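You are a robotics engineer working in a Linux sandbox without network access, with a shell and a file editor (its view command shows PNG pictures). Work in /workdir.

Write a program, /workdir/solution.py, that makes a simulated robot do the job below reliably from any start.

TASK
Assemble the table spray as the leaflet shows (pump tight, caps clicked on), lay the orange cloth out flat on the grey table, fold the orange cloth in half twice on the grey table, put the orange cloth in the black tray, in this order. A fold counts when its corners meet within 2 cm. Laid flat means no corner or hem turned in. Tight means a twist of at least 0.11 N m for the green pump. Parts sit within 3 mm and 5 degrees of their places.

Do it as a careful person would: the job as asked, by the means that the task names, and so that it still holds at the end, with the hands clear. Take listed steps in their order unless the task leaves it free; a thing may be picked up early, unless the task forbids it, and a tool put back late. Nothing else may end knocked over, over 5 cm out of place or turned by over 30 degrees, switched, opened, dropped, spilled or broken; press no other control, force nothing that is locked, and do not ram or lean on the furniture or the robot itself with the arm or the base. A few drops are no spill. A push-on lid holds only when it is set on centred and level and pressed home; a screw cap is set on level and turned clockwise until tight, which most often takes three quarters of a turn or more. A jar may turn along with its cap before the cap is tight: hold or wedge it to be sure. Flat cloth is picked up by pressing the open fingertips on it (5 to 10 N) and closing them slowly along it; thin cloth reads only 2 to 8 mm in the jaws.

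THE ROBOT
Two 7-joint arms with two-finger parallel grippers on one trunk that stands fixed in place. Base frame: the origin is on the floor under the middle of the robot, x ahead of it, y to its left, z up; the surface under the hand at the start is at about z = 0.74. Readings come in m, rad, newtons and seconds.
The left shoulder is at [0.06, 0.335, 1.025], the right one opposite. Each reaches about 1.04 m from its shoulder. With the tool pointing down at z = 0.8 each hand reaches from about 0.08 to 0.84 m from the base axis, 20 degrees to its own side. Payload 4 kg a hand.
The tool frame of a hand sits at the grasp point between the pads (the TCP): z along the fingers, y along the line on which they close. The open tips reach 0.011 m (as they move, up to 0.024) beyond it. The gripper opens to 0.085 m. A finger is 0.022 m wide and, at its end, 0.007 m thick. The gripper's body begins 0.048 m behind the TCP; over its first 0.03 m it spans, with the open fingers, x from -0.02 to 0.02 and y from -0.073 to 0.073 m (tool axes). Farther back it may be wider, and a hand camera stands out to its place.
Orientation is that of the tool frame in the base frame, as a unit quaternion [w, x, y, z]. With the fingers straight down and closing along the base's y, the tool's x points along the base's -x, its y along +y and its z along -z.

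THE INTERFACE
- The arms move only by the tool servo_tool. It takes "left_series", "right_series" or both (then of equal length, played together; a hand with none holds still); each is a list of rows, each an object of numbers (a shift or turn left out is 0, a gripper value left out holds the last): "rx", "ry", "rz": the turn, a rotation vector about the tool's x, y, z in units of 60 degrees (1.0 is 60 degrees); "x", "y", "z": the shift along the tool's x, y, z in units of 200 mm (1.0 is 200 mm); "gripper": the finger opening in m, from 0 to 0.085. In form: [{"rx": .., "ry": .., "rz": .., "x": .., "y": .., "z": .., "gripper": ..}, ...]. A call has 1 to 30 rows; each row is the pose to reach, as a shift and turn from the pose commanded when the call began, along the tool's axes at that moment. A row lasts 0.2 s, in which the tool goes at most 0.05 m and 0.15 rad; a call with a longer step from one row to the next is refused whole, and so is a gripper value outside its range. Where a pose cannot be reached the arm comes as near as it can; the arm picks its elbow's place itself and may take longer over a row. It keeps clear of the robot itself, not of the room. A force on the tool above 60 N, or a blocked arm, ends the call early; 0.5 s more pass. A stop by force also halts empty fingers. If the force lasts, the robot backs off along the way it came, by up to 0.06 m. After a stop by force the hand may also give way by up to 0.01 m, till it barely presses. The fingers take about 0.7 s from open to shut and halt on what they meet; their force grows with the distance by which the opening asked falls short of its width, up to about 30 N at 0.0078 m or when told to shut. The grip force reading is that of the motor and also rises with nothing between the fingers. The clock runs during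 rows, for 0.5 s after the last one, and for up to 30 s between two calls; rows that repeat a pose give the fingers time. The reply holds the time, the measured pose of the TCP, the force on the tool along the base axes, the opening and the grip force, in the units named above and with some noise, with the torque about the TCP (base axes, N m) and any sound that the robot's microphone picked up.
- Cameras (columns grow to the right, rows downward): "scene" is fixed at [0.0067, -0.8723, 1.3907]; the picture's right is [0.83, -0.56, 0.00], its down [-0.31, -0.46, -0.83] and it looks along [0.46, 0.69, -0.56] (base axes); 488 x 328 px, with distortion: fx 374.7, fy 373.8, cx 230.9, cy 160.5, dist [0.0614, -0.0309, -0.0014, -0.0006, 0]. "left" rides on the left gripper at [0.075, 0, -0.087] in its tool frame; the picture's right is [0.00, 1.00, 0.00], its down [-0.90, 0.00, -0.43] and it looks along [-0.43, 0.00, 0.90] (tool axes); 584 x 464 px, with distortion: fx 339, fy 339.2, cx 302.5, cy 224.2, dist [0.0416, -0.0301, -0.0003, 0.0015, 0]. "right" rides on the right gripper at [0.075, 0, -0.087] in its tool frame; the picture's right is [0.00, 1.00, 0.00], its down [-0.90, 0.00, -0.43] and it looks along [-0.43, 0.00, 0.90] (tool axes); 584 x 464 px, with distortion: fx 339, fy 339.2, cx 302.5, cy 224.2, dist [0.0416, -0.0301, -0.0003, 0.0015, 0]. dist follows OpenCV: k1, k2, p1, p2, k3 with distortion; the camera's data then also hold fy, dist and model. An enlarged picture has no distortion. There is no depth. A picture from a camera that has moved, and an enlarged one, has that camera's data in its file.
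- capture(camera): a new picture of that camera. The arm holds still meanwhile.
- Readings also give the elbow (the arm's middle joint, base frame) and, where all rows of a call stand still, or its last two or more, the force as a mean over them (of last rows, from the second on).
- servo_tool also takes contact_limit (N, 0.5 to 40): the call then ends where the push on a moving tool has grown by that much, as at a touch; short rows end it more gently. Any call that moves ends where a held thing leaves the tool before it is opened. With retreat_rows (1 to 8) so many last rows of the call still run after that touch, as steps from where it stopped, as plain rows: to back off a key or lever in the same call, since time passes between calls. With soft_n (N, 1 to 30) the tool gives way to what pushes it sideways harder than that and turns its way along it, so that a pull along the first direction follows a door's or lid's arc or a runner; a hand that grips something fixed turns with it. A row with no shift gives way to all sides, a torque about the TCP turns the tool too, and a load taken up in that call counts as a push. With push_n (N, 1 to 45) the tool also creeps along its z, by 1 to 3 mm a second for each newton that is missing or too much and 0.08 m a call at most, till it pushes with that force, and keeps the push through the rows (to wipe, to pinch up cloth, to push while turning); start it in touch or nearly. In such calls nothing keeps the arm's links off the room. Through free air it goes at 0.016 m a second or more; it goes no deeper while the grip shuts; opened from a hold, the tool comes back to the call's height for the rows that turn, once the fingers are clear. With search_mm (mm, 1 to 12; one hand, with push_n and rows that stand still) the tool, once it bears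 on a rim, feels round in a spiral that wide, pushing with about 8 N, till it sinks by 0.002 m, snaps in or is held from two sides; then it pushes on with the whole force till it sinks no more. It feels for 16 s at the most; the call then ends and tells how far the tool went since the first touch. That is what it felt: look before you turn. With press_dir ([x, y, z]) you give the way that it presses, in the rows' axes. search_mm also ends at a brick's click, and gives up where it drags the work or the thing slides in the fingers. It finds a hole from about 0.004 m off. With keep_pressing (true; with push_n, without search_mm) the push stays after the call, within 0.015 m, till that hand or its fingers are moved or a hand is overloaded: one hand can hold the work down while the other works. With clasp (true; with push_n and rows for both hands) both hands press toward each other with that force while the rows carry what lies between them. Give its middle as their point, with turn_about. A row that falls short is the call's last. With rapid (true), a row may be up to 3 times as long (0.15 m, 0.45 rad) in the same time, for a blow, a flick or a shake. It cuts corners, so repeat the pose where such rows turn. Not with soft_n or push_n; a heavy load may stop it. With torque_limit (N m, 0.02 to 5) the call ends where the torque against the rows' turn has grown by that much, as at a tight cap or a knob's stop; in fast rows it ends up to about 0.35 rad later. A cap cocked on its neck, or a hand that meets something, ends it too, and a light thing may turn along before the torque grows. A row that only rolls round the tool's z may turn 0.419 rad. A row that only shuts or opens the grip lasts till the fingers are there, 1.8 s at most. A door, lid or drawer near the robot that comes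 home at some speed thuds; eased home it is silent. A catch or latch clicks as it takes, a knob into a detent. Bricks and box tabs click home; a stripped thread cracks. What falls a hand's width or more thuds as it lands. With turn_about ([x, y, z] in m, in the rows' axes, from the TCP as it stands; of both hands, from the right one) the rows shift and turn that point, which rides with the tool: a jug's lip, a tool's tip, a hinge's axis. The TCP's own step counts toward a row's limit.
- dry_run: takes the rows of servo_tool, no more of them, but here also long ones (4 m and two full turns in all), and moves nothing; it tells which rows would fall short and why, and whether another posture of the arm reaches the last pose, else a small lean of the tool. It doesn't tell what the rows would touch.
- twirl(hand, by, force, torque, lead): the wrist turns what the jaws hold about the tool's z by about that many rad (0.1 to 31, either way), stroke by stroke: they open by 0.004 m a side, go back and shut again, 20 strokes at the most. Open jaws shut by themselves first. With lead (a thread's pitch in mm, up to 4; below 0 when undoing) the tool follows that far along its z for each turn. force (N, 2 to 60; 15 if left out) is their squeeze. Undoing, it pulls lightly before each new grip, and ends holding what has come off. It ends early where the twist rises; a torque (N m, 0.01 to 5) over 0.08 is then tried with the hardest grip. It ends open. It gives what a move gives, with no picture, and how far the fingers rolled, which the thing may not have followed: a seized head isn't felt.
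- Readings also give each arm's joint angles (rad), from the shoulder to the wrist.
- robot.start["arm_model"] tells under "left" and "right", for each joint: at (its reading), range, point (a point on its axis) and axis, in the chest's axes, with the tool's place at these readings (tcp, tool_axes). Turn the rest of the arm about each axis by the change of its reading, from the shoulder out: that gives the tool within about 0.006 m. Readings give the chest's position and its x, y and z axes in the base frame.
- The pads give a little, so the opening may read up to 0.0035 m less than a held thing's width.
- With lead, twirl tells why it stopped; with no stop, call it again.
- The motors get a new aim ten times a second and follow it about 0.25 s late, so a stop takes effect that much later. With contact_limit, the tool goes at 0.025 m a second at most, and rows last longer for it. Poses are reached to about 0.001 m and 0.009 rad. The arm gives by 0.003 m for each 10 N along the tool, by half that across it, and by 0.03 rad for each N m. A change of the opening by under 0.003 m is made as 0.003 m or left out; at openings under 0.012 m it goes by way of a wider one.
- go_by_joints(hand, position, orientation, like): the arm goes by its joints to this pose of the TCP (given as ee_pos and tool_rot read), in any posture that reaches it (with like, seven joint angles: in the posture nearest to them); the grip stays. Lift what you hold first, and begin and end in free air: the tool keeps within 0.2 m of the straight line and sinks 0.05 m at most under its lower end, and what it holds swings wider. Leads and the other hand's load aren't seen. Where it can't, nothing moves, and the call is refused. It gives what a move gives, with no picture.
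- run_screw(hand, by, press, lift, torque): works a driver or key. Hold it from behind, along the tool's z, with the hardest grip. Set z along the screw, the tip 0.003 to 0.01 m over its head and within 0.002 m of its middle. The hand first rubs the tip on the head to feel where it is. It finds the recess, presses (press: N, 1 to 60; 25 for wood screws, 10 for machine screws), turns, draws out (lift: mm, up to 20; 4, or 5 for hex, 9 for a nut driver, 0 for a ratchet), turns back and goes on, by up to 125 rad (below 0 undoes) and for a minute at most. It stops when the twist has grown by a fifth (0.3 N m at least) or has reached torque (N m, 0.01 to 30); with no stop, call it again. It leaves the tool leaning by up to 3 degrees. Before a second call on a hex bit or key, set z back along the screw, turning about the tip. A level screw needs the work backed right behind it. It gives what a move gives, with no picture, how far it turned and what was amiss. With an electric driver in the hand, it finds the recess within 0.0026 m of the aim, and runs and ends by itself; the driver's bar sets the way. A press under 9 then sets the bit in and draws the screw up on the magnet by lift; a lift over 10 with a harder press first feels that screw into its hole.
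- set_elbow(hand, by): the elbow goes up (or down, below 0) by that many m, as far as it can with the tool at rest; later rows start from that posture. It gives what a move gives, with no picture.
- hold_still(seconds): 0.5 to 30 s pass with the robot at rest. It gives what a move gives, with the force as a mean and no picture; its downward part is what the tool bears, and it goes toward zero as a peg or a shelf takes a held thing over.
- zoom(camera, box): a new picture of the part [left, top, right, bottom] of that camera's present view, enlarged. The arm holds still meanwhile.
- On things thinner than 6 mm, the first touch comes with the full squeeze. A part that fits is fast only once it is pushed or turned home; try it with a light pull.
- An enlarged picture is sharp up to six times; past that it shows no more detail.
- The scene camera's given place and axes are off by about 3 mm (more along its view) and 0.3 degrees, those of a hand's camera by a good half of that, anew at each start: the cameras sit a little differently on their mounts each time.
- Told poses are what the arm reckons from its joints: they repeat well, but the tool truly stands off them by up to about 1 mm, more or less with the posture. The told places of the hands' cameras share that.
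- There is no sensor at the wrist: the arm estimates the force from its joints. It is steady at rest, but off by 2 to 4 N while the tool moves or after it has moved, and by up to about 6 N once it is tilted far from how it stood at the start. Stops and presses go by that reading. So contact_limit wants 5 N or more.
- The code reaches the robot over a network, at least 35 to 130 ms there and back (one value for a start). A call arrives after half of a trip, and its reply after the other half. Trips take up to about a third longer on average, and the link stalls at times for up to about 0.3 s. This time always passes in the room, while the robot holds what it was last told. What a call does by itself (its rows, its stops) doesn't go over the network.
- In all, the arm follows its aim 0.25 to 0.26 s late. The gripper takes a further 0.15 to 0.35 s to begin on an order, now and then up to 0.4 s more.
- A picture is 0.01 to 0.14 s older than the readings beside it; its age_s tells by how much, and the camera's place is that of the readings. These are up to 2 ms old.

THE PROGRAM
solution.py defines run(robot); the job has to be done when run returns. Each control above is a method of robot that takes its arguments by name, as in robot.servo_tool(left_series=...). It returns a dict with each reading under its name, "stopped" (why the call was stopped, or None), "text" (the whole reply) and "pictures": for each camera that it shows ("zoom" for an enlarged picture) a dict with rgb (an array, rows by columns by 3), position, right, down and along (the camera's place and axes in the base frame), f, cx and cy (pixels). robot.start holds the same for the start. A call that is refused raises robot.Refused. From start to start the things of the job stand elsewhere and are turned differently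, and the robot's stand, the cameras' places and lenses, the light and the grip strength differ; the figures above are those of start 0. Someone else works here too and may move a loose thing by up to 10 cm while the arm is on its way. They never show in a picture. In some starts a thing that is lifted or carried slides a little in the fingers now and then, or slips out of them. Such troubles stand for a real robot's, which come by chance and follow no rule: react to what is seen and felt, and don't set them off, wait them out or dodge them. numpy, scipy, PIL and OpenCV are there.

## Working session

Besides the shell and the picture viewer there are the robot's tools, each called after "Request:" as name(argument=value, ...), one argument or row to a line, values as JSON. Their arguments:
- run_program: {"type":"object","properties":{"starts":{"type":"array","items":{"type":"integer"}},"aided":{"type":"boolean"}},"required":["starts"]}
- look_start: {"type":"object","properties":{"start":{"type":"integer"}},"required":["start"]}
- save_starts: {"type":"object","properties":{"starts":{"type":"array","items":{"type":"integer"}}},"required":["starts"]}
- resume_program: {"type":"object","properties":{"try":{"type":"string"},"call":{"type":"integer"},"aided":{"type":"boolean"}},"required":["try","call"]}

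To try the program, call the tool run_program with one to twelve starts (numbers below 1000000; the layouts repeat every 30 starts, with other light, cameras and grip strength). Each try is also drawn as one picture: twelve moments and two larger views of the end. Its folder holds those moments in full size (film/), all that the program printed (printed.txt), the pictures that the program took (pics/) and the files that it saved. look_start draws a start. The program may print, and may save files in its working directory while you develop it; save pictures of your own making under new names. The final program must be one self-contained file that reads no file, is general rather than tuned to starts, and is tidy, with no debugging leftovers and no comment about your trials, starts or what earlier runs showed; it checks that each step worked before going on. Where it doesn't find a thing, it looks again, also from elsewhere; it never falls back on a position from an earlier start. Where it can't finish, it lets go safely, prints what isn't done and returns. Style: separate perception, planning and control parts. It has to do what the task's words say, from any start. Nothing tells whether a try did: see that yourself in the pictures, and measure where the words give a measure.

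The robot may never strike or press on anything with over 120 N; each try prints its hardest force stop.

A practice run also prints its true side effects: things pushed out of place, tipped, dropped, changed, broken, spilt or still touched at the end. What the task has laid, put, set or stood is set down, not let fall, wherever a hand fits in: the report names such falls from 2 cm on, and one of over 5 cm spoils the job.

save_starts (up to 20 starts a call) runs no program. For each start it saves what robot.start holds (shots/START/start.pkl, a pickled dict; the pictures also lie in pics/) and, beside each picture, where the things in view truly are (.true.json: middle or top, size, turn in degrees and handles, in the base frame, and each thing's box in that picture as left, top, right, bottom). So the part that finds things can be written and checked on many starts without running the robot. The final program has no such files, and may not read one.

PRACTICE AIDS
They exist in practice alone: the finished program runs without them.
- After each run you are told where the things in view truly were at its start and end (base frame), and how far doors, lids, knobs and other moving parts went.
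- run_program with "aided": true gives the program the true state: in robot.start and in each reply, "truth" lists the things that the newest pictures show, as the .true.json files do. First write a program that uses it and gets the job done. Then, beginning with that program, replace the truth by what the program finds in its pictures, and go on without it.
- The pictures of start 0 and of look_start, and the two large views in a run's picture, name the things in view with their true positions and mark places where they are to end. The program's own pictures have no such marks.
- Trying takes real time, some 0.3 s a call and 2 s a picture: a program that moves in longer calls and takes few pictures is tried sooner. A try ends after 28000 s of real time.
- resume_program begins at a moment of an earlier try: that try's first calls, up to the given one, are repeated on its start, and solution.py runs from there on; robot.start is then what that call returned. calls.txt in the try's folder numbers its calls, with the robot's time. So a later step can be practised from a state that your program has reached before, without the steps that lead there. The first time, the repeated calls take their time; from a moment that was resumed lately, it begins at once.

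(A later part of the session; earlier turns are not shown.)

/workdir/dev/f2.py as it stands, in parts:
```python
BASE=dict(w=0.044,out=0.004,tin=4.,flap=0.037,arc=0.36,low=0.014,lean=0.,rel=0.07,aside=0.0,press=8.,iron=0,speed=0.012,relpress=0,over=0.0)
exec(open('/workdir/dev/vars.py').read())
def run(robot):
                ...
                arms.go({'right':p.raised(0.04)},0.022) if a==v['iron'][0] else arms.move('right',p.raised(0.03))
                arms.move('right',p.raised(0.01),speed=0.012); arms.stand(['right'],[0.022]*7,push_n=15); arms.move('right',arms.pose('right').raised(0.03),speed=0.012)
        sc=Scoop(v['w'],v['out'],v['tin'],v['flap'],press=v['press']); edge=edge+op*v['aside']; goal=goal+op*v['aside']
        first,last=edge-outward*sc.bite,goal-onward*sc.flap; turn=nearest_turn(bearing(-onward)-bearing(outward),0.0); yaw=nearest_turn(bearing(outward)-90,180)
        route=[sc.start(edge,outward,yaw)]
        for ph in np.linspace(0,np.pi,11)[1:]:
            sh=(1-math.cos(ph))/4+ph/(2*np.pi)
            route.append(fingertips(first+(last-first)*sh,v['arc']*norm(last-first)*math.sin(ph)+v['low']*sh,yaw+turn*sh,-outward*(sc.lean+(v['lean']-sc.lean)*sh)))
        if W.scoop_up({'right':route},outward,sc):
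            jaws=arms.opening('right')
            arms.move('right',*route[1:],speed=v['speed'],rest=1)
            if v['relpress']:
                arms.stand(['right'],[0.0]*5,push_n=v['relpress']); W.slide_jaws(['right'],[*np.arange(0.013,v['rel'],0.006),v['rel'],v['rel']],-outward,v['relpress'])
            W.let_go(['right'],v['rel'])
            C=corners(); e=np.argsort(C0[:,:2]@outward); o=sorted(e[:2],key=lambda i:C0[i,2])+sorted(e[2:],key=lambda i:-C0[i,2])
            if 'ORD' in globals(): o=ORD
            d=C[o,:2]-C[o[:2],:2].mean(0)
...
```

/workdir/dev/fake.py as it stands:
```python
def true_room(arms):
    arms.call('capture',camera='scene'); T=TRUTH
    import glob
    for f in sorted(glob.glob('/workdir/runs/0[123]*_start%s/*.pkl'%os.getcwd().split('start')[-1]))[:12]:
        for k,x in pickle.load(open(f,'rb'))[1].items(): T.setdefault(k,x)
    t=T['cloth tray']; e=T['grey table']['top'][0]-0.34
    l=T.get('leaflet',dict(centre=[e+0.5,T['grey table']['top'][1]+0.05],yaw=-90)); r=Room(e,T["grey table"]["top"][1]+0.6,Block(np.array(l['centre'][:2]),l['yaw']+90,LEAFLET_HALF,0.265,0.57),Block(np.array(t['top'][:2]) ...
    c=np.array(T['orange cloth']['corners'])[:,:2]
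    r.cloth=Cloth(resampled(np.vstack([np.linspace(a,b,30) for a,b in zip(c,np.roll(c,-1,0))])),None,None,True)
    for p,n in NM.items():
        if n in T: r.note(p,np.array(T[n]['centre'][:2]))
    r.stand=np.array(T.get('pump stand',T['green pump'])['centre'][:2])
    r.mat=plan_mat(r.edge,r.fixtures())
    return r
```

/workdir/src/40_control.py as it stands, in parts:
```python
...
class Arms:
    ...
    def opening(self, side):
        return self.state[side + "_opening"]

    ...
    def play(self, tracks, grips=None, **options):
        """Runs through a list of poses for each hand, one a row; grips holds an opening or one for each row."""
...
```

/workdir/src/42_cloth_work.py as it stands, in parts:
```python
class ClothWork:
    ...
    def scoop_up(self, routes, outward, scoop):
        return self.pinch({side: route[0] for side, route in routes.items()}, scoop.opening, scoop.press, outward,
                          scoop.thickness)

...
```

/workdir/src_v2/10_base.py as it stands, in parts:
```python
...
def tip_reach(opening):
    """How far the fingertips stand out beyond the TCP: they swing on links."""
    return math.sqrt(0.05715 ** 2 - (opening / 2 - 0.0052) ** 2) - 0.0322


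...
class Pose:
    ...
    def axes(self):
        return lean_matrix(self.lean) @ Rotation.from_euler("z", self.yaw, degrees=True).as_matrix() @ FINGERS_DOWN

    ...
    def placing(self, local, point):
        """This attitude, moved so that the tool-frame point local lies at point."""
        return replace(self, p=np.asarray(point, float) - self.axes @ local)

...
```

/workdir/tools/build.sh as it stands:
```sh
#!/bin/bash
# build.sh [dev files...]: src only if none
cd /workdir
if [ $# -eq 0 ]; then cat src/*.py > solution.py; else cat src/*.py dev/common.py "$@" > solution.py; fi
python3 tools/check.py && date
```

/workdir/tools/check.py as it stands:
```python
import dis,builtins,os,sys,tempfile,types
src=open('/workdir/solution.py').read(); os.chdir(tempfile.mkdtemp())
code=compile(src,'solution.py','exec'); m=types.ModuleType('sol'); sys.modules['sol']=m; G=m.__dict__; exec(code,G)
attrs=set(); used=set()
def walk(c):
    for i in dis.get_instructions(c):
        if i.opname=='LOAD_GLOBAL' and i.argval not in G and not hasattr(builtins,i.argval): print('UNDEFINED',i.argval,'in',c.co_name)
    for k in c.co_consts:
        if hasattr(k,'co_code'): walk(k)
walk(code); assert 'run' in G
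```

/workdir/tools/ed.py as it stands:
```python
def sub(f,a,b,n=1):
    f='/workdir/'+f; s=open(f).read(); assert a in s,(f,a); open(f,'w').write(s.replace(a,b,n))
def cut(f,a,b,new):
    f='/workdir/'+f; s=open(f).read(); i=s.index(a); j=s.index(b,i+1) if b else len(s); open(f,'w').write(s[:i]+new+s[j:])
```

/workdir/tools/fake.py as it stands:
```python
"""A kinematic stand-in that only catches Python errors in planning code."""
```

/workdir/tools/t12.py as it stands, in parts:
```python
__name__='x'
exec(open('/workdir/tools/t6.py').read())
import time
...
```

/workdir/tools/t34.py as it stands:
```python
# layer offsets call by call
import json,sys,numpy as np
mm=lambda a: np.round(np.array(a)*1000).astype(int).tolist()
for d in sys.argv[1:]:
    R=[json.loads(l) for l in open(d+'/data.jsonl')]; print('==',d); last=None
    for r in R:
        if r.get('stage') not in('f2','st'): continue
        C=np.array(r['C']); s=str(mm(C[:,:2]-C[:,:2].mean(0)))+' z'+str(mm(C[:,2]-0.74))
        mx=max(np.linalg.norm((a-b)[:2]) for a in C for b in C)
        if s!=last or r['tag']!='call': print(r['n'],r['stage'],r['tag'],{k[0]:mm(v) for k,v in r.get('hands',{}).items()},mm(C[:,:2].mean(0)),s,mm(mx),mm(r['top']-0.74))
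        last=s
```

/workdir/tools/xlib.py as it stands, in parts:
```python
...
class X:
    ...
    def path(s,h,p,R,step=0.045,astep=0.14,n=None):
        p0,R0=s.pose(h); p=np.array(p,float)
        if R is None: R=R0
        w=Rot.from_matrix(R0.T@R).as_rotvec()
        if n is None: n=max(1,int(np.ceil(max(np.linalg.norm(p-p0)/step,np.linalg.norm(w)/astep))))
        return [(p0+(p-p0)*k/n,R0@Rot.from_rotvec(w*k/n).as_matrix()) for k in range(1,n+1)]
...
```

```bash
cd /workdir; grep -h -A8 "^FAILED" runs/0{38,39,40,41,42,43}_*/log.txt;  grep -h "^RESULT\|PINCH False" runs/0{38,39,40,41,42,43}_*/log.txt
```

```text
RESULT {'arc': 0.5} jaws 4 max 28 lag [0, 0, -26, -11] side [-3, 3, -6, -9] z [1, 3, 7, 17] top 44 base 2
RESULT {'arc': 0.22} jaws 4 max 21 lag [0, 0, -2, 10] side [-3, 3, 1, -16] z [1, 3, 14, 14] top 41 base -2
RESULT {'iron': [0.0, 0.04, -0.04, 0.08]} jaws 6 max 8 lag [0, 0, -6, 0] side [-3, 3, 3, -3] z [1, 3, 12, 14] top 28 base 1
RESULT {'aside': -0.02} jaws 4 max 22 lag [0, 0, -10, 1] side [-3, 3, -2, -19] z [1, 3, 13, 16] top 45 base 3
RESULT {'lean': -25.0} jaws 4 max 17 lag [0, 0, -6, 9] side [-4, 4, 1, -6] z [1, 3, 13, 17] top 40 base -15
RESULT {'relpress': 4.0, 'rel': 0.044} jaws 4 max 18 lag [0, 0, -9, 8] side [-3, 3, 2, -5] z [1, 3, 14, 14] top 46 base 1
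```

```bash
cd /workdir && python3 tools/t34.py runs/040_start60; python3 tools/t34.py runs/043_start60; cat > dev/vars.py <<'EOF'
K0=44; ORD=[2,3,0,1]
VARS=[dict(iron=[0.0]),dict(iron=[0.12,0.08,0.04,0.0,-0.04]),dict(iron=[0.0,0.04,-0.04,0.08],w=0.04,flap=0.031),dict(iron=[0.0,0.04,-0.04,0.08],arc=0.3)]
EOF
```

```text
== runs/040_start60
7 f2 call {'r': [471, -119, 805, 22]} [331, -118] [[-4, -149], [1, -150], [5, 148], [-2, 150]] z[1, 1, 1, 2] 299 16
17 f2 call {'r': [472, -79, 767, 22]} [331, -118] [[-4, -149], [1, -150], [5, 148], [-2, 150]] z[1, 1, 1, 3] 299 16
18 f2 call {'r': [472, -80, 788, 22]} [331, -118] [[-4, -149], [1, -150], [5, 148], [-2, 150]] z[1, 1, 1, 2] 299 14
21 f2 call {'r': [470, -200, 767, 22]} [332, -118] [[-4, -148], [2, -149], [5, 149], [-3, 149]] z[2, 1, 1, 2] 298 14
22 f2 call {'r': [470, -200, 790, 22]} [331, -118] [[-4, -149], [1, -150], [5, 148], [-2, 150]] z[1, 1, 1, 2] 299 14
25 f2 call {'r': [403, -252, 764, 44]} [331, -118] [[-4, -149], [2, -150], [5, 148], [-2, 150]] z[1, 1, 1, 2] 299 14
26 f2 call {'r': [403, -234, 767, 6]} [340, -118] [[-1, -150], [14, -145], [-4, 146], [-11, 148]] z[1, 2, 1, 2] 297 28
26 f2 pinched {} [340, -118] [[-1, -150], [14, -145], [-4, 146], [-11, 148]] z[1, 2, 1, 2] 297 28
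27 f2 call {'r': [403, -6, 775, 6]} [338, -3] [[-3, -30], [14, -36], [-2, 33], [-9, 34]] z[20, 18, 1, 3] 74 29
28 f2 call {'r': [404, -7, 778, 6]} [338, -4] [[-3, -31], [14, -37], [-3, 34], [-10, 34]] z[21, 19, 1, 3] 75 32
29 f2 call {'r': [405, -8, 778, 71]} [333, 32] [[-3, 4], [4, -2], [3, -2], [-4, -1]] z[15, 16, 1, 3] 9 33
30 f2 call {'r': [405, -7, 873, 71]} [333, 32] [[-3, 4], [3, -2], [3, -2], [-4, -2]] z[12, 14, 1, 3] 8 28
== runs/043_start60
7 f2 call {'r': [402, -253, 813, 44]} [331, -118] [[-4, -149], [1, -150], [5, 148], [-2, 150]] z[1, 1, 1, 2] 299 16
9 f2 call {'r': [402, -252, 764, 44]} [331, -118] [[-4, -148], [1, -150], [5, 148], [-2, 148]] z[1, 1, 1, 2] 298 16
10 f2 call {'r': [403, -234, 767, 4]} [340, -117] [[5, -145], [9, -147], [-4, 146], [-11, 146]] z[1, 1, 1, 2] 294 22
10 f2 pinched {} [340, -117] [[5, -145], [9, -147], [-4, 146], [-11, 146]] z[1, 1, 1, 2] 294 22
11 f2 call {'r': [404, -6, 776, 4]} [337, -1] [[-1, -27], [9, -33], [-1, 30], [-8, 31]] z[19, 15, 1, 3] 66 33
12 f2 call {'r': [404, -8, 778, 4]} [337, -1] [[-1, -28], [9, -34], [-1, 30], [-8, 31]] z[19, 15, 1, 3] 67 33
13 f2 call {'r': [405, -7, 776, 4]} [337, -1] [[0, -28], [9, -33], [-1, 30], [-8, 31]] z[19, 14, 1, 3] 66 32
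14 f2 call {'r': [405, 10, 768, 43]} [333, 30] [[-2, 8], [4, -8], [3, -1], [-4, 1]] z[16, 14, 1, 3] 18 47
16 f2 call {'r': [405, 9, 862, 43]} [333, 30] [[-2, 9], [4, -8], [3, 0], [-4, 0]] z[14, 14, 1, 3] 18 46
```

View /workdir/runs/040_start60/film.png

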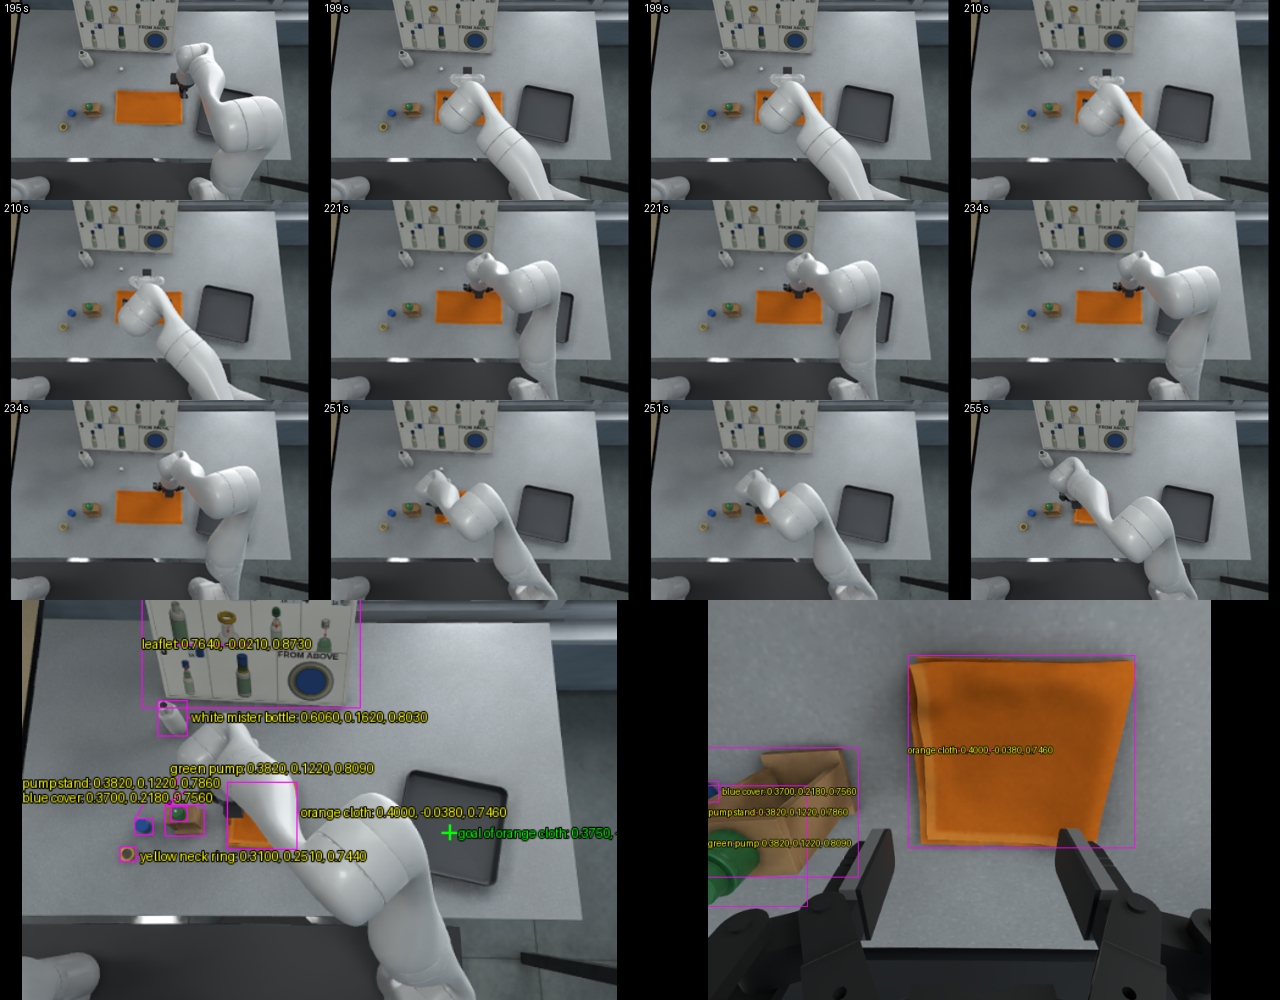

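```bash
cd /workdir && cat > dev/vars.py <<'EOF'
K0=44; ORD=[2,3,0,1]
VARS=[dict(w=0.056,flap=0.049),dict(w=0.066,flap=0.059,rel=0.085),dict(w=0.05,out=-0.008,tin=0.,flap=0.048,press=10.),dict(tin=9.),dict(tin=0.),dict(press=14.)]
EOF
```

```text
(no output)
```

Request:
resume_program(
  try="023_start60",
  call=75,
  aided=true,
)

```text
start 60: the program ran to its end; ended at 232 s after 14 calls; force stops 0; side effects: none; picture: runs/044_start60/film.png
truly, at the start (base frame, m): white mister bottle middle [0.606, 0.162, 0.803], turned 129.0 degrees; yellow neck ring middle [0.31, 0.251, 0.744], turned -175.0 degrees; green pump middle [0.382, 0.122, 0.809], turned -86.0 degrees; spray button middle [0.574, 0.002, 0.748], turned -99.0 degrees; blue cover middle [0.37, 0.218, 0.756], turned -163.0 degrees; orange cloth middle [0.363, -0.079, 0.756], its own corners [[0.446, -0.025, 0.745], [0.416, -0.119, 0.743], [0.431, -0.186, 0.744], [0.214, -0.052, 0.76]], 33% lying open; grey table top [0.53, -0.11, 0.74], turned -90.0 degrees; cloth tray top [0.375, -0.45, 0.744], turned -102.0 degrees; pump stand middle [0.382, 0.122, 0.786], turned -86.0 degrees; black tray middle [0.375, -0.45, 0.755], turned -102.0 degrees; leaflet middle [0.764, -0.021, 0.873], turned -92.0 degrees
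truly, at the end (base frame, m): white mister bottle middle [0.606, 0.162, 0.803], turned 129.0 degrees; yellow neck ring middle [0.31, 0.251, 0.744], turned -175.0 degrees; green pump middle [0.382, 0.122, 0.809], turned -86.0 degrees; blue cover middle [0.37, 0.218, 0.756], turned -163.0 degrees; orange cloth middle [0.402, -0.039, 0.746], its own corners [[0.333, 0.039, 0.753], [0.337, 0.03, 0.756], [0.338, 0.03, 0.741], [0.331, 0.031, 0.743]], 27% lying open; grey table top [0.53, -0.11, 0.74], turned -90.0 degrees; cloth tray top [0.375, -0.45, 0.744], turned -102.0 degrees; pump stand middle [0.382, 0.122, 0.786], turned -86.0 degrees; leaflet middle [0.764, -0.021, 0.873], turned -92.0 degrees
```

Request:
resume_program(
  try="023_start60",
  call=75,
  aided=true,
)

```text
start 60: the program ran to its end; ended at 231 s after 13 calls; force stops 0; side effects: none; picture: runs/045_start60/film.png
truly, at the start (base frame, m): white mister bottle middle [0.606, 0.162, 0.803], turned 129.0 degrees; yellow neck ring middle [0.31, 0.251, 0.744], turned -175.0 degrees; green pump middle [0.382, 0.122, 0.809], turned -86.0 degrees; spray button middle [0.574, 0.002, 0.748], turned -99.0 degrees; blue cover middle [0.37, 0.218, 0.756], turned -163.0 degrees; orange cloth middle [0.363, -0.079, 0.756], its own corners [[0.446, -0.025, 0.745], [0.416, -0.119, 0.743], [0.431, -0.186, 0.744], [0.214, -0.052, 0.76]], 33% lying open; grey table top [0.53, -0.11, 0.74], turned -90.0 degrees; cloth tray top [0.375, -0.45, 0.744], turned -102.0 degrees; pump stand middle [0.382, 0.122, 0.786], turned -86.0 degrees; black tray middle [0.375, -0.45, 0.755], turned -102.0 degrees; leaflet middle [0.764, -0.021, 0.873], turned -92.0 degrees
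truly, at the end (base frame, m): white mister bottle middle [0.606, 0.162, 0.803], turned 129.0 degrees; yellow neck ring middle [0.31, 0.251, 0.744], turned -175.0 degrees; green pump middle [0.382, 0.122, 0.809], turned -86.0 degrees; blue cover middle [0.37, 0.218, 0.756], turned -163.0 degrees; orange cloth middle [0.4, -0.04, 0.747], its own corners [[0.326, 0.041, 0.749], [0.353, -0.039, 0.782], [0.336, 0.027, 0.741], [0.33, 0.027, 0.744]], 27% lying open; grey table top [0.53, -0.11, 0.74], turned -90.0 degrees; cloth tray top [0.375, -0.45, 0.744], turned -102.0 degrees; pump stand middle [0.382, 0.122, 0.786], turned -86.0 degrees; leaflet middle [0.764, -0.021, 0.873], turned -92.0 degrees; black tray middle [0.375, -0.45, 0.755], turned -102.0 degrees
```

Request:
resume_program(
  try="023_start60",
  call=75,
  aided=true,
)

```text
start 60: the program ran to its end; ended at 231 s after 13 calls; force stops 0; side effects: none; picture: runs/046_start60/film.png
truly, at the start (base frame, m): white mister bottle middle [0.606, 0.162, 0.803], turned 129.0 degrees; yellow neck ring middle [0.31, 0.251, 0.744], turned -175.0 degrees; green pump middle [0.382, 0.122, 0.809], turned -86.0 degrees; spray button middle [0.574, 0.002, 0.748], turned -99.0 degrees; blue cover middle [0.37, 0.218, 0.756], turned -163.0 degrees; orange cloth middle [0.363, -0.079, 0.756], its own corners [[0.446, -0.025, 0.745], [0.416, -0.119, 0.743], [0.431, -0.186, 0.744], [0.214, -0.052, 0.76]], 33% lying open; grey table top [0.53, -0.11, 0.74], turned -90.0 degrees; cloth tray top [0.375, -0.45, 0.744], turned -102.0 degrees; pump stand middle [0.382, 0.122, 0.786], turned -86.0 degrees; black tray middle [0.375, -0.45, 0.755], turned -102.0 degrees; leaflet middle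 [0.764, -0.021, 0.873], turned -92.0 degrees
truly, at the end (base frame, m): white mister bottle middle [0.606, 0.162, 0.803], turned 129.0 degrees; yellow neck ring middle [0.31, 0.251, 0.744], turned -175.0 degrees; green pump middle [0.382, 0.122, 0.809], turned -86.0 degrees; blue cover middle [0.37, 0.218, 0.756], turned -163.0 degrees; orange cloth middle [0.4, -0.037, 0.747], its own corners [[0.331, 0.042, 0.752], [0.332, 0.026, 0.756], [0.336, 0.031, 0.741], [0.329, 0.032, 0.744]], 27% lying open; grey table top [0.53, -0.11, 0.74], turned -90.0 degrees; cloth tray top [0.375, -0.45, 0.744], turned -102.0 degrees; pump stand middle [0.382, 0.122, 0.786], turned -86.0 degrees; leaflet middle [0.764, -0.021, 0.873], turned -92.0 degrees
```

Request:
resume_program(
  try="023_start60",
  call=75,
  aided=true,
)

```text
start 60: the program ran to its end; ended at 232 s after 14 calls; force stops 0; side effects: none; picture: runs/047_start60/film.png
truly, at the start (base frame, m): white mister bottle middle [0.606, 0.162, 0.803], turned 129.0 degrees; yellow neck ring middle [0.31, 0.251, 0.744], turned -175.0 degrees; green pump middle [0.382, 0.122, 0.809], turned -86.0 degrees; spray button middle [0.574, 0.002, 0.748], turned -99.0 degrees; blue cover middle [0.37, 0.218, 0.756], turned -163.0 degrees; orange cloth middle [0.363, -0.079, 0.756], its own corners [[0.446, -0.025, 0.745], [0.416, -0.119, 0.743], [0.431, -0.186, 0.744], [0.214, -0.052, 0.76]], 33% lying open; grey table top [0.53, -0.11, 0.74], turned -90.0 degrees; cloth tray top [0.375, -0.45, 0.744], turned -102.0 degrees; pump stand middle [0.382, 0.122, 0.786], turned -86.0 degrees; black tray middle [0.375, -0.45, 0.755], turned -102.0 degrees; leaflet middle [0.764, -0.021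, 0.873], turned -92.0 degrees
truly, at the end (base frame, m): white mister bottle middle [0.606, 0.162, 0.803], turned 129.0 degrees; yellow neck ring middle [0.31, 0.251, 0.744], turned -175.0 degrees; green pump middle [0.382, 0.122, 0.809], turned -86.0 degrees; blue cover middle [0.37, 0.218, 0.756], turned -163.0 degrees; orange cloth middle [0.401, -0.044, 0.746], its own corners [[0.332, 0.025, 0.755], [0.334, 0.017, 0.757], [0.336, 0.031, 0.741], [0.329, 0.032, 0.743]], 26% lying open; grey table top [0.53, -0.11, 0.74], turned -90.0 degrees; cloth tray top [0.375, -0.45, 0.744], turned -102.0 degrees; pump stand middle [0.382, 0.122, 0.786], turned -86.0 degrees; leaflet middle [0.764, -0.021, 0.873], turned -92.0 degrees
```

Request:
resume_program(
  try="023_start60",
  call=75,
  aided=true,
)

```text
start 60: the program ran to its end; ended at 231 s after 14 calls; force stops 0; side effects: none; picture: runs/048_start60/film.png
truly, at the start (base frame, m): white mister bottle middle [0.606, 0.162, 0.803], turned 129.0 degrees; yellow neck ring middle [0.31, 0.251, 0.744], turned -175.0 degrees; green pump middle [0.382, 0.122, 0.809], turned -86.0 degrees; spray button middle [0.574, 0.002, 0.748], turned -99.0 degrees; blue cover middle [0.37, 0.218, 0.756], turned -163.0 degrees; orange cloth middle [0.363, -0.079, 0.756], its own corners [[0.446, -0.025, 0.745], [0.416, -0.119, 0.743], [0.431, -0.186, 0.744], [0.214, -0.052, 0.76]], 33% lying open; grey table top [0.53, -0.11, 0.74], turned -90.0 degrees; cloth tray top [0.375, -0.45, 0.744], turned -102.0 degrees; pump stand middle [0.382, 0.122, 0.786], turned -86.0 degrees; black tray middle [0.375, -0.45, 0.755], turned -102.0 degrees; leaflet middle [0.764, -0.021, 0.873], turned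 -92.0 degrees
truly, at the end (base frame, m): white mister bottle middle [0.606, 0.162, 0.803], turned 129.0 degrees; yellow neck ring middle [0.31, 0.251, 0.744], turned -175.0 degrees; green pump middle [0.382, 0.122, 0.809], turned -86.0 degrees; blue cover middle [0.37, 0.218, 0.756], turned -163.0 degrees; orange cloth middle [0.401, -0.039, 0.747], its own corners [[0.332, 0.041, 0.753], [0.341, 0.022, 0.755], [0.335, 0.029, 0.741], [0.328, 0.03, 0.743]], 27% lying open; grey table top [0.53, -0.11, 0.74], turned -90.0 degrees; cloth tray top [0.375, -0.45, 0.744], turned -102.0 degrees; pump stand middle [0.382, 0.122, 0.786], turned -86.0 degrees; leaflet middle [0.764, -0.021, 0.873], turned -92.0 degrees
```

Request:
resume_program(
  try="023_start60",
  call=75,
  aided=true,
)

```text
start 60: the program ran to its end; ended at 231 s after 14 calls; force stops 0; side effects: none; picture: runs/049_start60/film.png
truly, at the start (base frame, m): white mister bottle middle [0.606, 0.162, 0.803], turned 129.0 degrees; yellow neck ring middle [0.31, 0.251, 0.744], turned -175.0 degrees; green pump middle [0.382, 0.122, 0.809], turned -86.0 degrees; spray button middle [0.574, 0.002, 0.748], turned -99.0 degrees; blue cover middle [0.37, 0.218, 0.756], turned -163.0 degrees; orange cloth middle [0.363, -0.079, 0.756], its own corners [[0.446, -0.025, 0.745], [0.416, -0.119, 0.743], [0.431, -0.186, 0.744], [0.214, -0.052, 0.76]], 33% lying open; grey table top [0.53, -0.11, 0.74], turned -90.0 degrees; cloth tray top [0.375, -0.45, 0.744], turned -102.0 degrees; pump stand middle [0.382, 0.122, 0.786], turned -86.0 degrees; black tray middle [0.375, -0.45, 0.755], turned -102.0 degrees; leaflet middle [0.764, -0.021, 0.873], turned -92.0 degrees
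truly, at the end (base frame, m): white mister bottle middle [0.606, 0.162, 0.803], turned 129.0 degrees; yellow neck ring middle [0.31, 0.251, 0.744], turned -175.0 degrees; green pump middle [0.382, 0.122, 0.809], turned -86.0 degrees; blue cover middle [0.37, 0.218, 0.756], turned -163.0 degrees; orange cloth middle [0.4, -0.041, 0.747], its own corners [[0.331, 0.038, 0.753], [0.337, 0.025, 0.755], [0.336, 0.028, 0.741], [0.329, 0.029, 0.743]], 27% lying open; grey table top [0.53, -0.11, 0.74], turned -90.0 degrees; cloth tray top [0.375, -0.45, 0.744], turned -102.0 degrees; pump stand middle [0.382, 0.122, 0.786], turned -86.0 degrees; leaflet middle [0.764, -0.021, 0.873], turned -92.0 degrees
```

```bash
cd /workdir; grep -h -A8 "^FAILED" runs/04[4-9]_*/log.txt;  grep -h "^RESULT\|PINCH False" runs/04[4-9]_*/log.txt
```

```text
RESULT {'w': 0.056, 'flap': 0.049} jaws 5 max 10 lag [0, 0, -8, 0] side [-4, 4, 2, -3] z [1, 3, 13, 16] top 29 base 1
RESULT {'w': 0.066, 'flap': 0.059, 'rel': 0.085} jaws 5 max 84 lag [0, 0, -14, 66] side [-3, 3, 7, -21] z [1, 4, 9, 42] top 42 base 4
RESULT {'w': 0.05, 'out': -0.008, 'tin': 0.0, 'flap': 0.048, 'press': 10.0} jaws 5 max 16 lag [0, 0, -10, 6] side [-4, 4, 2, 0] z [1, 4, 12, 16] top 30 base 0
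RESULT {'tin': 9.0} jaws 7 max 16 lag [0, 0, 7, 14] side [-4, 4, 0, -2] z [1, 3, 15, 17] top 27 base 0
RESULT {'tin': 0.0} jaws 4 max 21 lag [0, 0, -12, 7] side [-4, 4, 0, -10] z [1, 3, 13, 15] top 50 base 2
RESULT {'press': 14.0} jaws 4 max 14 lag [0, 0, -9, 3] side [-4, 4, 2, -5] z [1, 3, 13, 15] top 43 base 3
```

```bash
cd /workdir && cat > /tmp/e.py <<'EOF'
import sys; sys.path.insert(0,'/workdir/tools')
from ed import *
sub('dev/f2.py',"relpress=0,over=0.0)","relpress=0,over=0.0,rise=0.0,most=14.)")
sub('dev/f2.py',"        if W.scoop_up(","""        if v['rise']:
            def slide(sides,ops,out,press):
                pose,o0=arms.pose('right'),arms.opening('right'); tip=pose.p+pose.axes[:,2]*tip_reach(o0); tr=[]
                for o in ops:
                    o=max(o,0.008); a=min(v['most'],math.degrees(math.asin(v['rise']/o)))
                    tr.append(replace(pose,lean=-out*a).placing([0,0,tip_reach(o0)],tip+np.r_[out,0]*(o-o0)/2))
                return not arms.play({'right':tr},{'right':ops},push_n=press)['stopped']
            W.slide_jaws=slide
        if W.scoop_up(""")
sub('dev/f2.py',"    try:\n","    if v['rise']: v['tin']=math.degrees(math.asin(v['rise']/v['w']))\n    try:\n")
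EOF
python3 /tmp/e.py; cat > dev/vars.py <<'EOF'
K0=50; ORD=[2,3,0,1]
VARS=[dict(rise=0.003),dict(rise=0.0042,most=18.),dict(rise=0.0035,w=0.052,flap=0.045),dict(tin=6.5)]
EOF
tools/build.sh dev/fake.py dev/f2.py; ls runs | tail -2
```

```text
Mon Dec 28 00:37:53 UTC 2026
048_start60
049_start60
```

Request:
resume_program(
  try="023_start60",
  call=75,
  aided=true,
)

```text
start 60: the program ran to its end; ended at 230 s after 14 calls; force stops 0; side effects: none; picture: runs/050_start60/film.png
truly, at the start (base frame, m): white mister bottle middle [0.606, 0.162, 0.803], turned 129.0 degrees; yellow neck ring middle [0.31, 0.251, 0.744], turned -175.0 degrees; green pump middle [0.382, 0.122, 0.809], turned -86.0 degrees; spray button middle [0.574, 0.002, 0.748], turned -99.0 degrees; blue cover middle [0.37, 0.218, 0.756], turned -163.0 degrees; orange cloth middle [0.363, -0.079, 0.756], its own corners [[0.446, -0.025, 0.745], [0.416, -0.119, 0.743], [0.431, -0.186, 0.744], [0.214, -0.052, 0.76]], 33% lying open; grey table top [0.53, -0.11, 0.74], turned -90.0 degrees; cloth tray top [0.375, -0.45, 0.744], turned -102.0 degrees; pump stand middle [0.382, 0.122, 0.786], turned -86.0 degrees; black tray middle [0.375, -0.45, 0.755], turned -102.0 degrees; leaflet middle [0.764, -0.021, 0.873], turned -92.0 degrees
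truly, at the end (base frame, m): white mister bottle middle [0.606, 0.162, 0.803], turned 129.0 degrees; yellow neck ring middle [0.31, 0.251, 0.744], turned -175.0 degrees; green pump middle [0.382, 0.122, 0.809], turned -86.0 degrees; blue cover middle [0.37, 0.218, 0.756], turned -163.0 degrees; orange cloth middle [0.401, -0.04, 0.747], its own corners [[0.332, 0.041, 0.753], [0.337, 0.026, 0.754], [0.336, 0.027, 0.741], [0.329, 0.027, 0.743]], 27% lying open; grey table top [0.53, -0.11, 0.74], turned -90.0 degrees; cloth tray top [0.375, -0.45, 0.744], turned -102.0 degrees; pump stand middle [0.382, 0.122, 0.786], turned -86.0 degrees; leaflet middle [0.764, -0.021, 0.873], turned -92.0 degrees
```

Request:
resume_program(
  try="023_start60",
  call=75,
  aided=true,
)

```text
start 60: the program ran to its end; ended at 232 s after 14 calls; force stops 0; side effects: none; picture: runs/051_start60/film.png
truly, at the start (base frame, m): white mister bottle middle [0.606, 0.162, 0.803], turned 129.0 degrees; yellow neck ring middle [0.31, 0.251, 0.744], turned -175.0 degrees; green pump middle [0.382, 0.122, 0.809], turned -86.0 degrees; spray button middle [0.574, 0.002, 0.748], turned -99.0 degrees; blue cover middle [0.37, 0.218, 0.756], turned -163.0 degrees; orange cloth middle [0.363, -0.079, 0.756], its own corners [[0.446, -0.025, 0.745], [0.416, -0.119, 0.743], [0.431, -0.186, 0.744], [0.214, -0.052, 0.76]], 33% lying open; grey table top [0.53, -0.11, 0.74], turned -90.0 degrees; cloth tray top [0.375, -0.45, 0.744], turned -102.0 degrees; pump stand middle [0.382, 0.122, 0.786], turned -86.0 degrees; black tray middle [0.375, -0.45, 0.755], turned -102.0 degrees; leaflet middle [0.764, -0.021, 0.873], turned -92.0 degrees
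truly, at the end (base frame, m): white mister bottle middle [0.606, 0.162, 0.803], turned 129.0 degrees; yellow neck ring middle [0.31, 0.251, 0.744], turned -175.0 degrees; green pump middle [0.382, 0.122, 0.809], turned -86.0 degrees; blue cover middle [0.37, 0.218, 0.756], turned -163.0 degrees; orange cloth middle [0.399, -0.048, 0.747], its own corners [[0.333, 0.022, 0.755], [0.331, 0.005, 0.759], [0.336, 0.032, 0.741], [0.33, 0.033, 0.743]], 27% lying open; grey table top [0.53, -0.11, 0.74], turned -90.0 degrees; cloth tray top [0.375, -0.45, 0.744], turned -102.0 degrees; pump stand middle [0.382, 0.122, 0.786], turned -86.0 degrees; leaflet middle [0.764, -0.021, 0.873], turned -92.0 degrees
```

Request:
resume_program(
  try="023_start60",
  call=75,
  aided=true,
)

```text
start 60: the program ran to its end; ended at 231 s after 14 calls; force stops 0; side effects: none; picture: runs/052_start60/film.png
truly, at the start (base frame, m): white mister bottle middle [0.606, 0.162, 0.803], turned 129.0 degrees; yellow neck ring middle [0.31, 0.251, 0.744], turned -175.0 degrees; green pump middle [0.382, 0.122, 0.809], turned -86.0 degrees; spray button middle [0.574, 0.002, 0.748], turned -99.0 degrees; blue cover middle [0.37, 0.218, 0.756], turned -163.0 degrees; orange cloth middle [0.363, -0.079, 0.756], its own corners [[0.446, -0.025, 0.745], [0.416, -0.119, 0.743], [0.431, -0.186, 0.744], [0.214, -0.052, 0.76]], 33% lying open; grey table top [0.53, -0.11, 0.74], turned -90.0 degrees; cloth tray top [0.375, -0.45, 0.744], turned -102.0 degrees; pump stand middle [0.382, 0.122, 0.786], turned -86.0 degrees; black tray middle [0.375, -0.45, 0.755], turned -102.0 degrees; leaflet middle [0.764, -0.021, 0.873], turned -92.0 degrees
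truly, at the end (base frame, m): white mister bottle middle [0.606, 0.162, 0.803], turned 129.0 degrees; yellow neck ring middle [0.31, 0.251, 0.744], turned -175.0 degrees; green pump middle [0.382, 0.122, 0.809], turned -86.0 degrees; blue cover middle [0.37, 0.218, 0.756], turned -163.0 degrees; orange cloth middle [0.402, -0.039, 0.747], its own corners [[0.333, 0.041, 0.752], [0.339, 0.036, 0.753], [0.336, 0.026, 0.741], [0.329, 0.026, 0.743]], 27% lying open; grey table top [0.53, -0.11, 0.74], turned -90.0 degrees; cloth tray top [0.375, -0.45, 0.744], turned -102.0 degrees; pump stand middle [0.382, 0.122, 0.786], turned -86.0 degrees; leaflet middle [0.764, -0.021, 0.873], turned -92.0 degrees
```

Request:
resume_program(
  try="023_start60",
  call=75,
  aided=true,
)

```text
start 60: the program ran to its end; ended at 230 s after 14 calls; force stops 0; side effects: none; picture: runs/053_start60/film.png
truly, at the start (base frame, m): white mister bottle middle [0.606, 0.162, 0.803], turned 129.0 degrees; yellow neck ring middle [0.31, 0.251, 0.744], turned -175.0 degrees; green pump middle [0.382, 0.122, 0.809], turned -86.0 degrees; spray button middle [0.574, 0.002, 0.748], turned -99.0 degrees; blue cover middle [0.37, 0.218, 0.756], turned -163.0 degrees; orange cloth middle [0.363, -0.079, 0.756], its own corners [[0.446, -0.025, 0.745], [0.416, -0.119, 0.743], [0.431, -0.186, 0.744], [0.214, -0.052, 0.76]], 33% lying open; grey table top [0.53, -0.11, 0.74], turned -90.0 degrees; cloth tray top [0.375, -0.45, 0.744], turned -102.0 degrees; pump stand middle [0.382, 0.122, 0.786], turned -86.0 degrees; black tray middle [0.375, -0.45, 0.755], turned -102.0 degrees; leaflet middle [0.764, -0.021, 0.873], turned -92.0 degrees
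truly, at the end (base frame, m): white mister bottle middle [0.606, 0.162, 0.803], turned 129.0 degrees; yellow neck ring middle [0.31, 0.251, 0.744], turned -175.0 degrees; green pump middle [0.382, 0.122, 0.809], turned -86.0 degrees; blue cover middle [0.37, 0.218, 0.756], turned -163.0 degrees; orange cloth middle [0.401, -0.041, 0.746], its own corners [[0.332, 0.031, 0.753], [0.335, 0.023, 0.757], [0.335, 0.031, 0.741], [0.329, 0.032, 0.743]], 26% lying open; grey table top [0.53, -0.11, 0.74], turned -90.0 degrees; cloth tray top [0.375, -0.45, 0.744], turned -102.0 degrees; pump stand middle [0.382, 0.122, 0.786], turned -86.0 degrees; leaflet middle [0.764, -0.021, 0.873], turned -92.0 degrees
```

```bash
cd /workdir; grep -h -A8 "^FAILED" runs/05[0-3]_*/log.txt;  grep -h "^RESULT\|PINCH False" runs/05[0-3]_*/log.txt
```

```text
RESULT {'rise': 0.003} jaws 4 max 16 lag [0, 0, -14, 1] side [-3, 3, 1, -5] z [1, 3, 13, 14] top 47 base 4
RESULT {'rise': 0.0042, 'most': 18.0} jaws 4 max 28 lag [0, 0, 10, 28] side [-3, 3, 0, 2] z [1, 3, 15, 19] top 36 base -1
RESULT {'rise': 0.0035, 'w': 0.052, 'flap': 0.045} jaws 7 max 16 lag [0, 0, -15, -10] side [-3, 3, 0, -6] z [1, 3, 12, 13] top 31 base 5
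RESULT {'tin': 6.5} jaws 7 max 11 lag [0, 0, 0, 8] side [-3, 3, 0, -3] z [1, 3, 13, 17] top 35 base 0
```

```bash
cd /workdir && ls src dev tools && wc -l src/* dev/*.py && cat tools/build.sh
```

```text
dev:
asm1.py
cloth1.py
cloth2.py
cloth3.py
cloth4.py
cloth5.py
clothlib.py
clothrec.py
common.py
cyc1.py
cyc2.py
f2.py
fake.py
fold1.py
pinch1.py
rec.py
st1.py
st2.py
starts.py
surv1.py
tq.py
tray1.py
turn1.py
turn2.py
vars.py

src:
10_base.py
12_solids.py
20_view.py
22_cloth.py
24_room.py
26_parts.py
28_survey.py
30_planning.py
32_plan_cloth.py
34_plan_spray.py
40_control.py
41_survey.py
42_cloth_work.py
43_assembly.py

tools:
build.sh
c0.py
c1.py
c2.py
check.py
e1.py
ed.py
fake.py
layouts.py
lib.py
pk.py
res.sh
s1.py
sheet.py
t1.py
t10.py
t11.py
t12.py
t13.py
t14.py
t15.py
t16.py
t17.py
t18.py
t19.py
t2.py
t20.py
t21.py
t22.py
t23.py
t24.py
t25.py
t26.py
t27.py
t28.py
t29.py
t3.py
t30.py
t31.py
t32.py
t33.py
t34.py
t4.py
t5.py
t6.py
t7.py
t8.py
t9.py
xlib.py
   115 src/10_base.py
    45 src/12_solids.py
    79 src/20_view.py
   125 src/22_cloth.py
    93 src/24_room.py
   120 src/26_parts.py
    46 src/28_survey.py
   109 src/30_planning.py
   299 src/32_plan_cloth.py
   107 src/34_plan_spray.py
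   174 src/40_control.py
    56 src/41_survey.py
   195 src/42_cloth_work.py
   318 src/43_assembly.py
    11 dev/asm1.py
    42 dev/cloth1.py
    21 dev/cloth2.py
   110 dev/cloth3.py
    26 dev/cloth4.py
    28 dev/cloth5.py
   160 dev/clothlib.py
    15 dev/clothrec.py
    65 dev/common.py
    35 dev/cyc1.py
    34 dev/cyc2.py
    41 dev/f2.py
    14 dev/fake.py
     5 dev/fold1.py
    15 dev/pinch1.py
    14 dev/rec.py
     5 dev/st1.py
    14 dev/st2.py
     1 dev/starts.py
    26 dev/surv1.py
     6 dev/tq.py
    30 dev/tray1.py
    54 dev/turn1.py
    26 dev/turn2.py
     2 dev/vars.py
  2681 total
#!/bin/bash
# build.sh [dev files...]: src only if none
cd /workdir
if [ $# -eq 0 ]; then cat src/*.py > solution.py; else cat src/*.py dev/common.py "$@" > solution.py; fi
python3 tools/check.py && date
```

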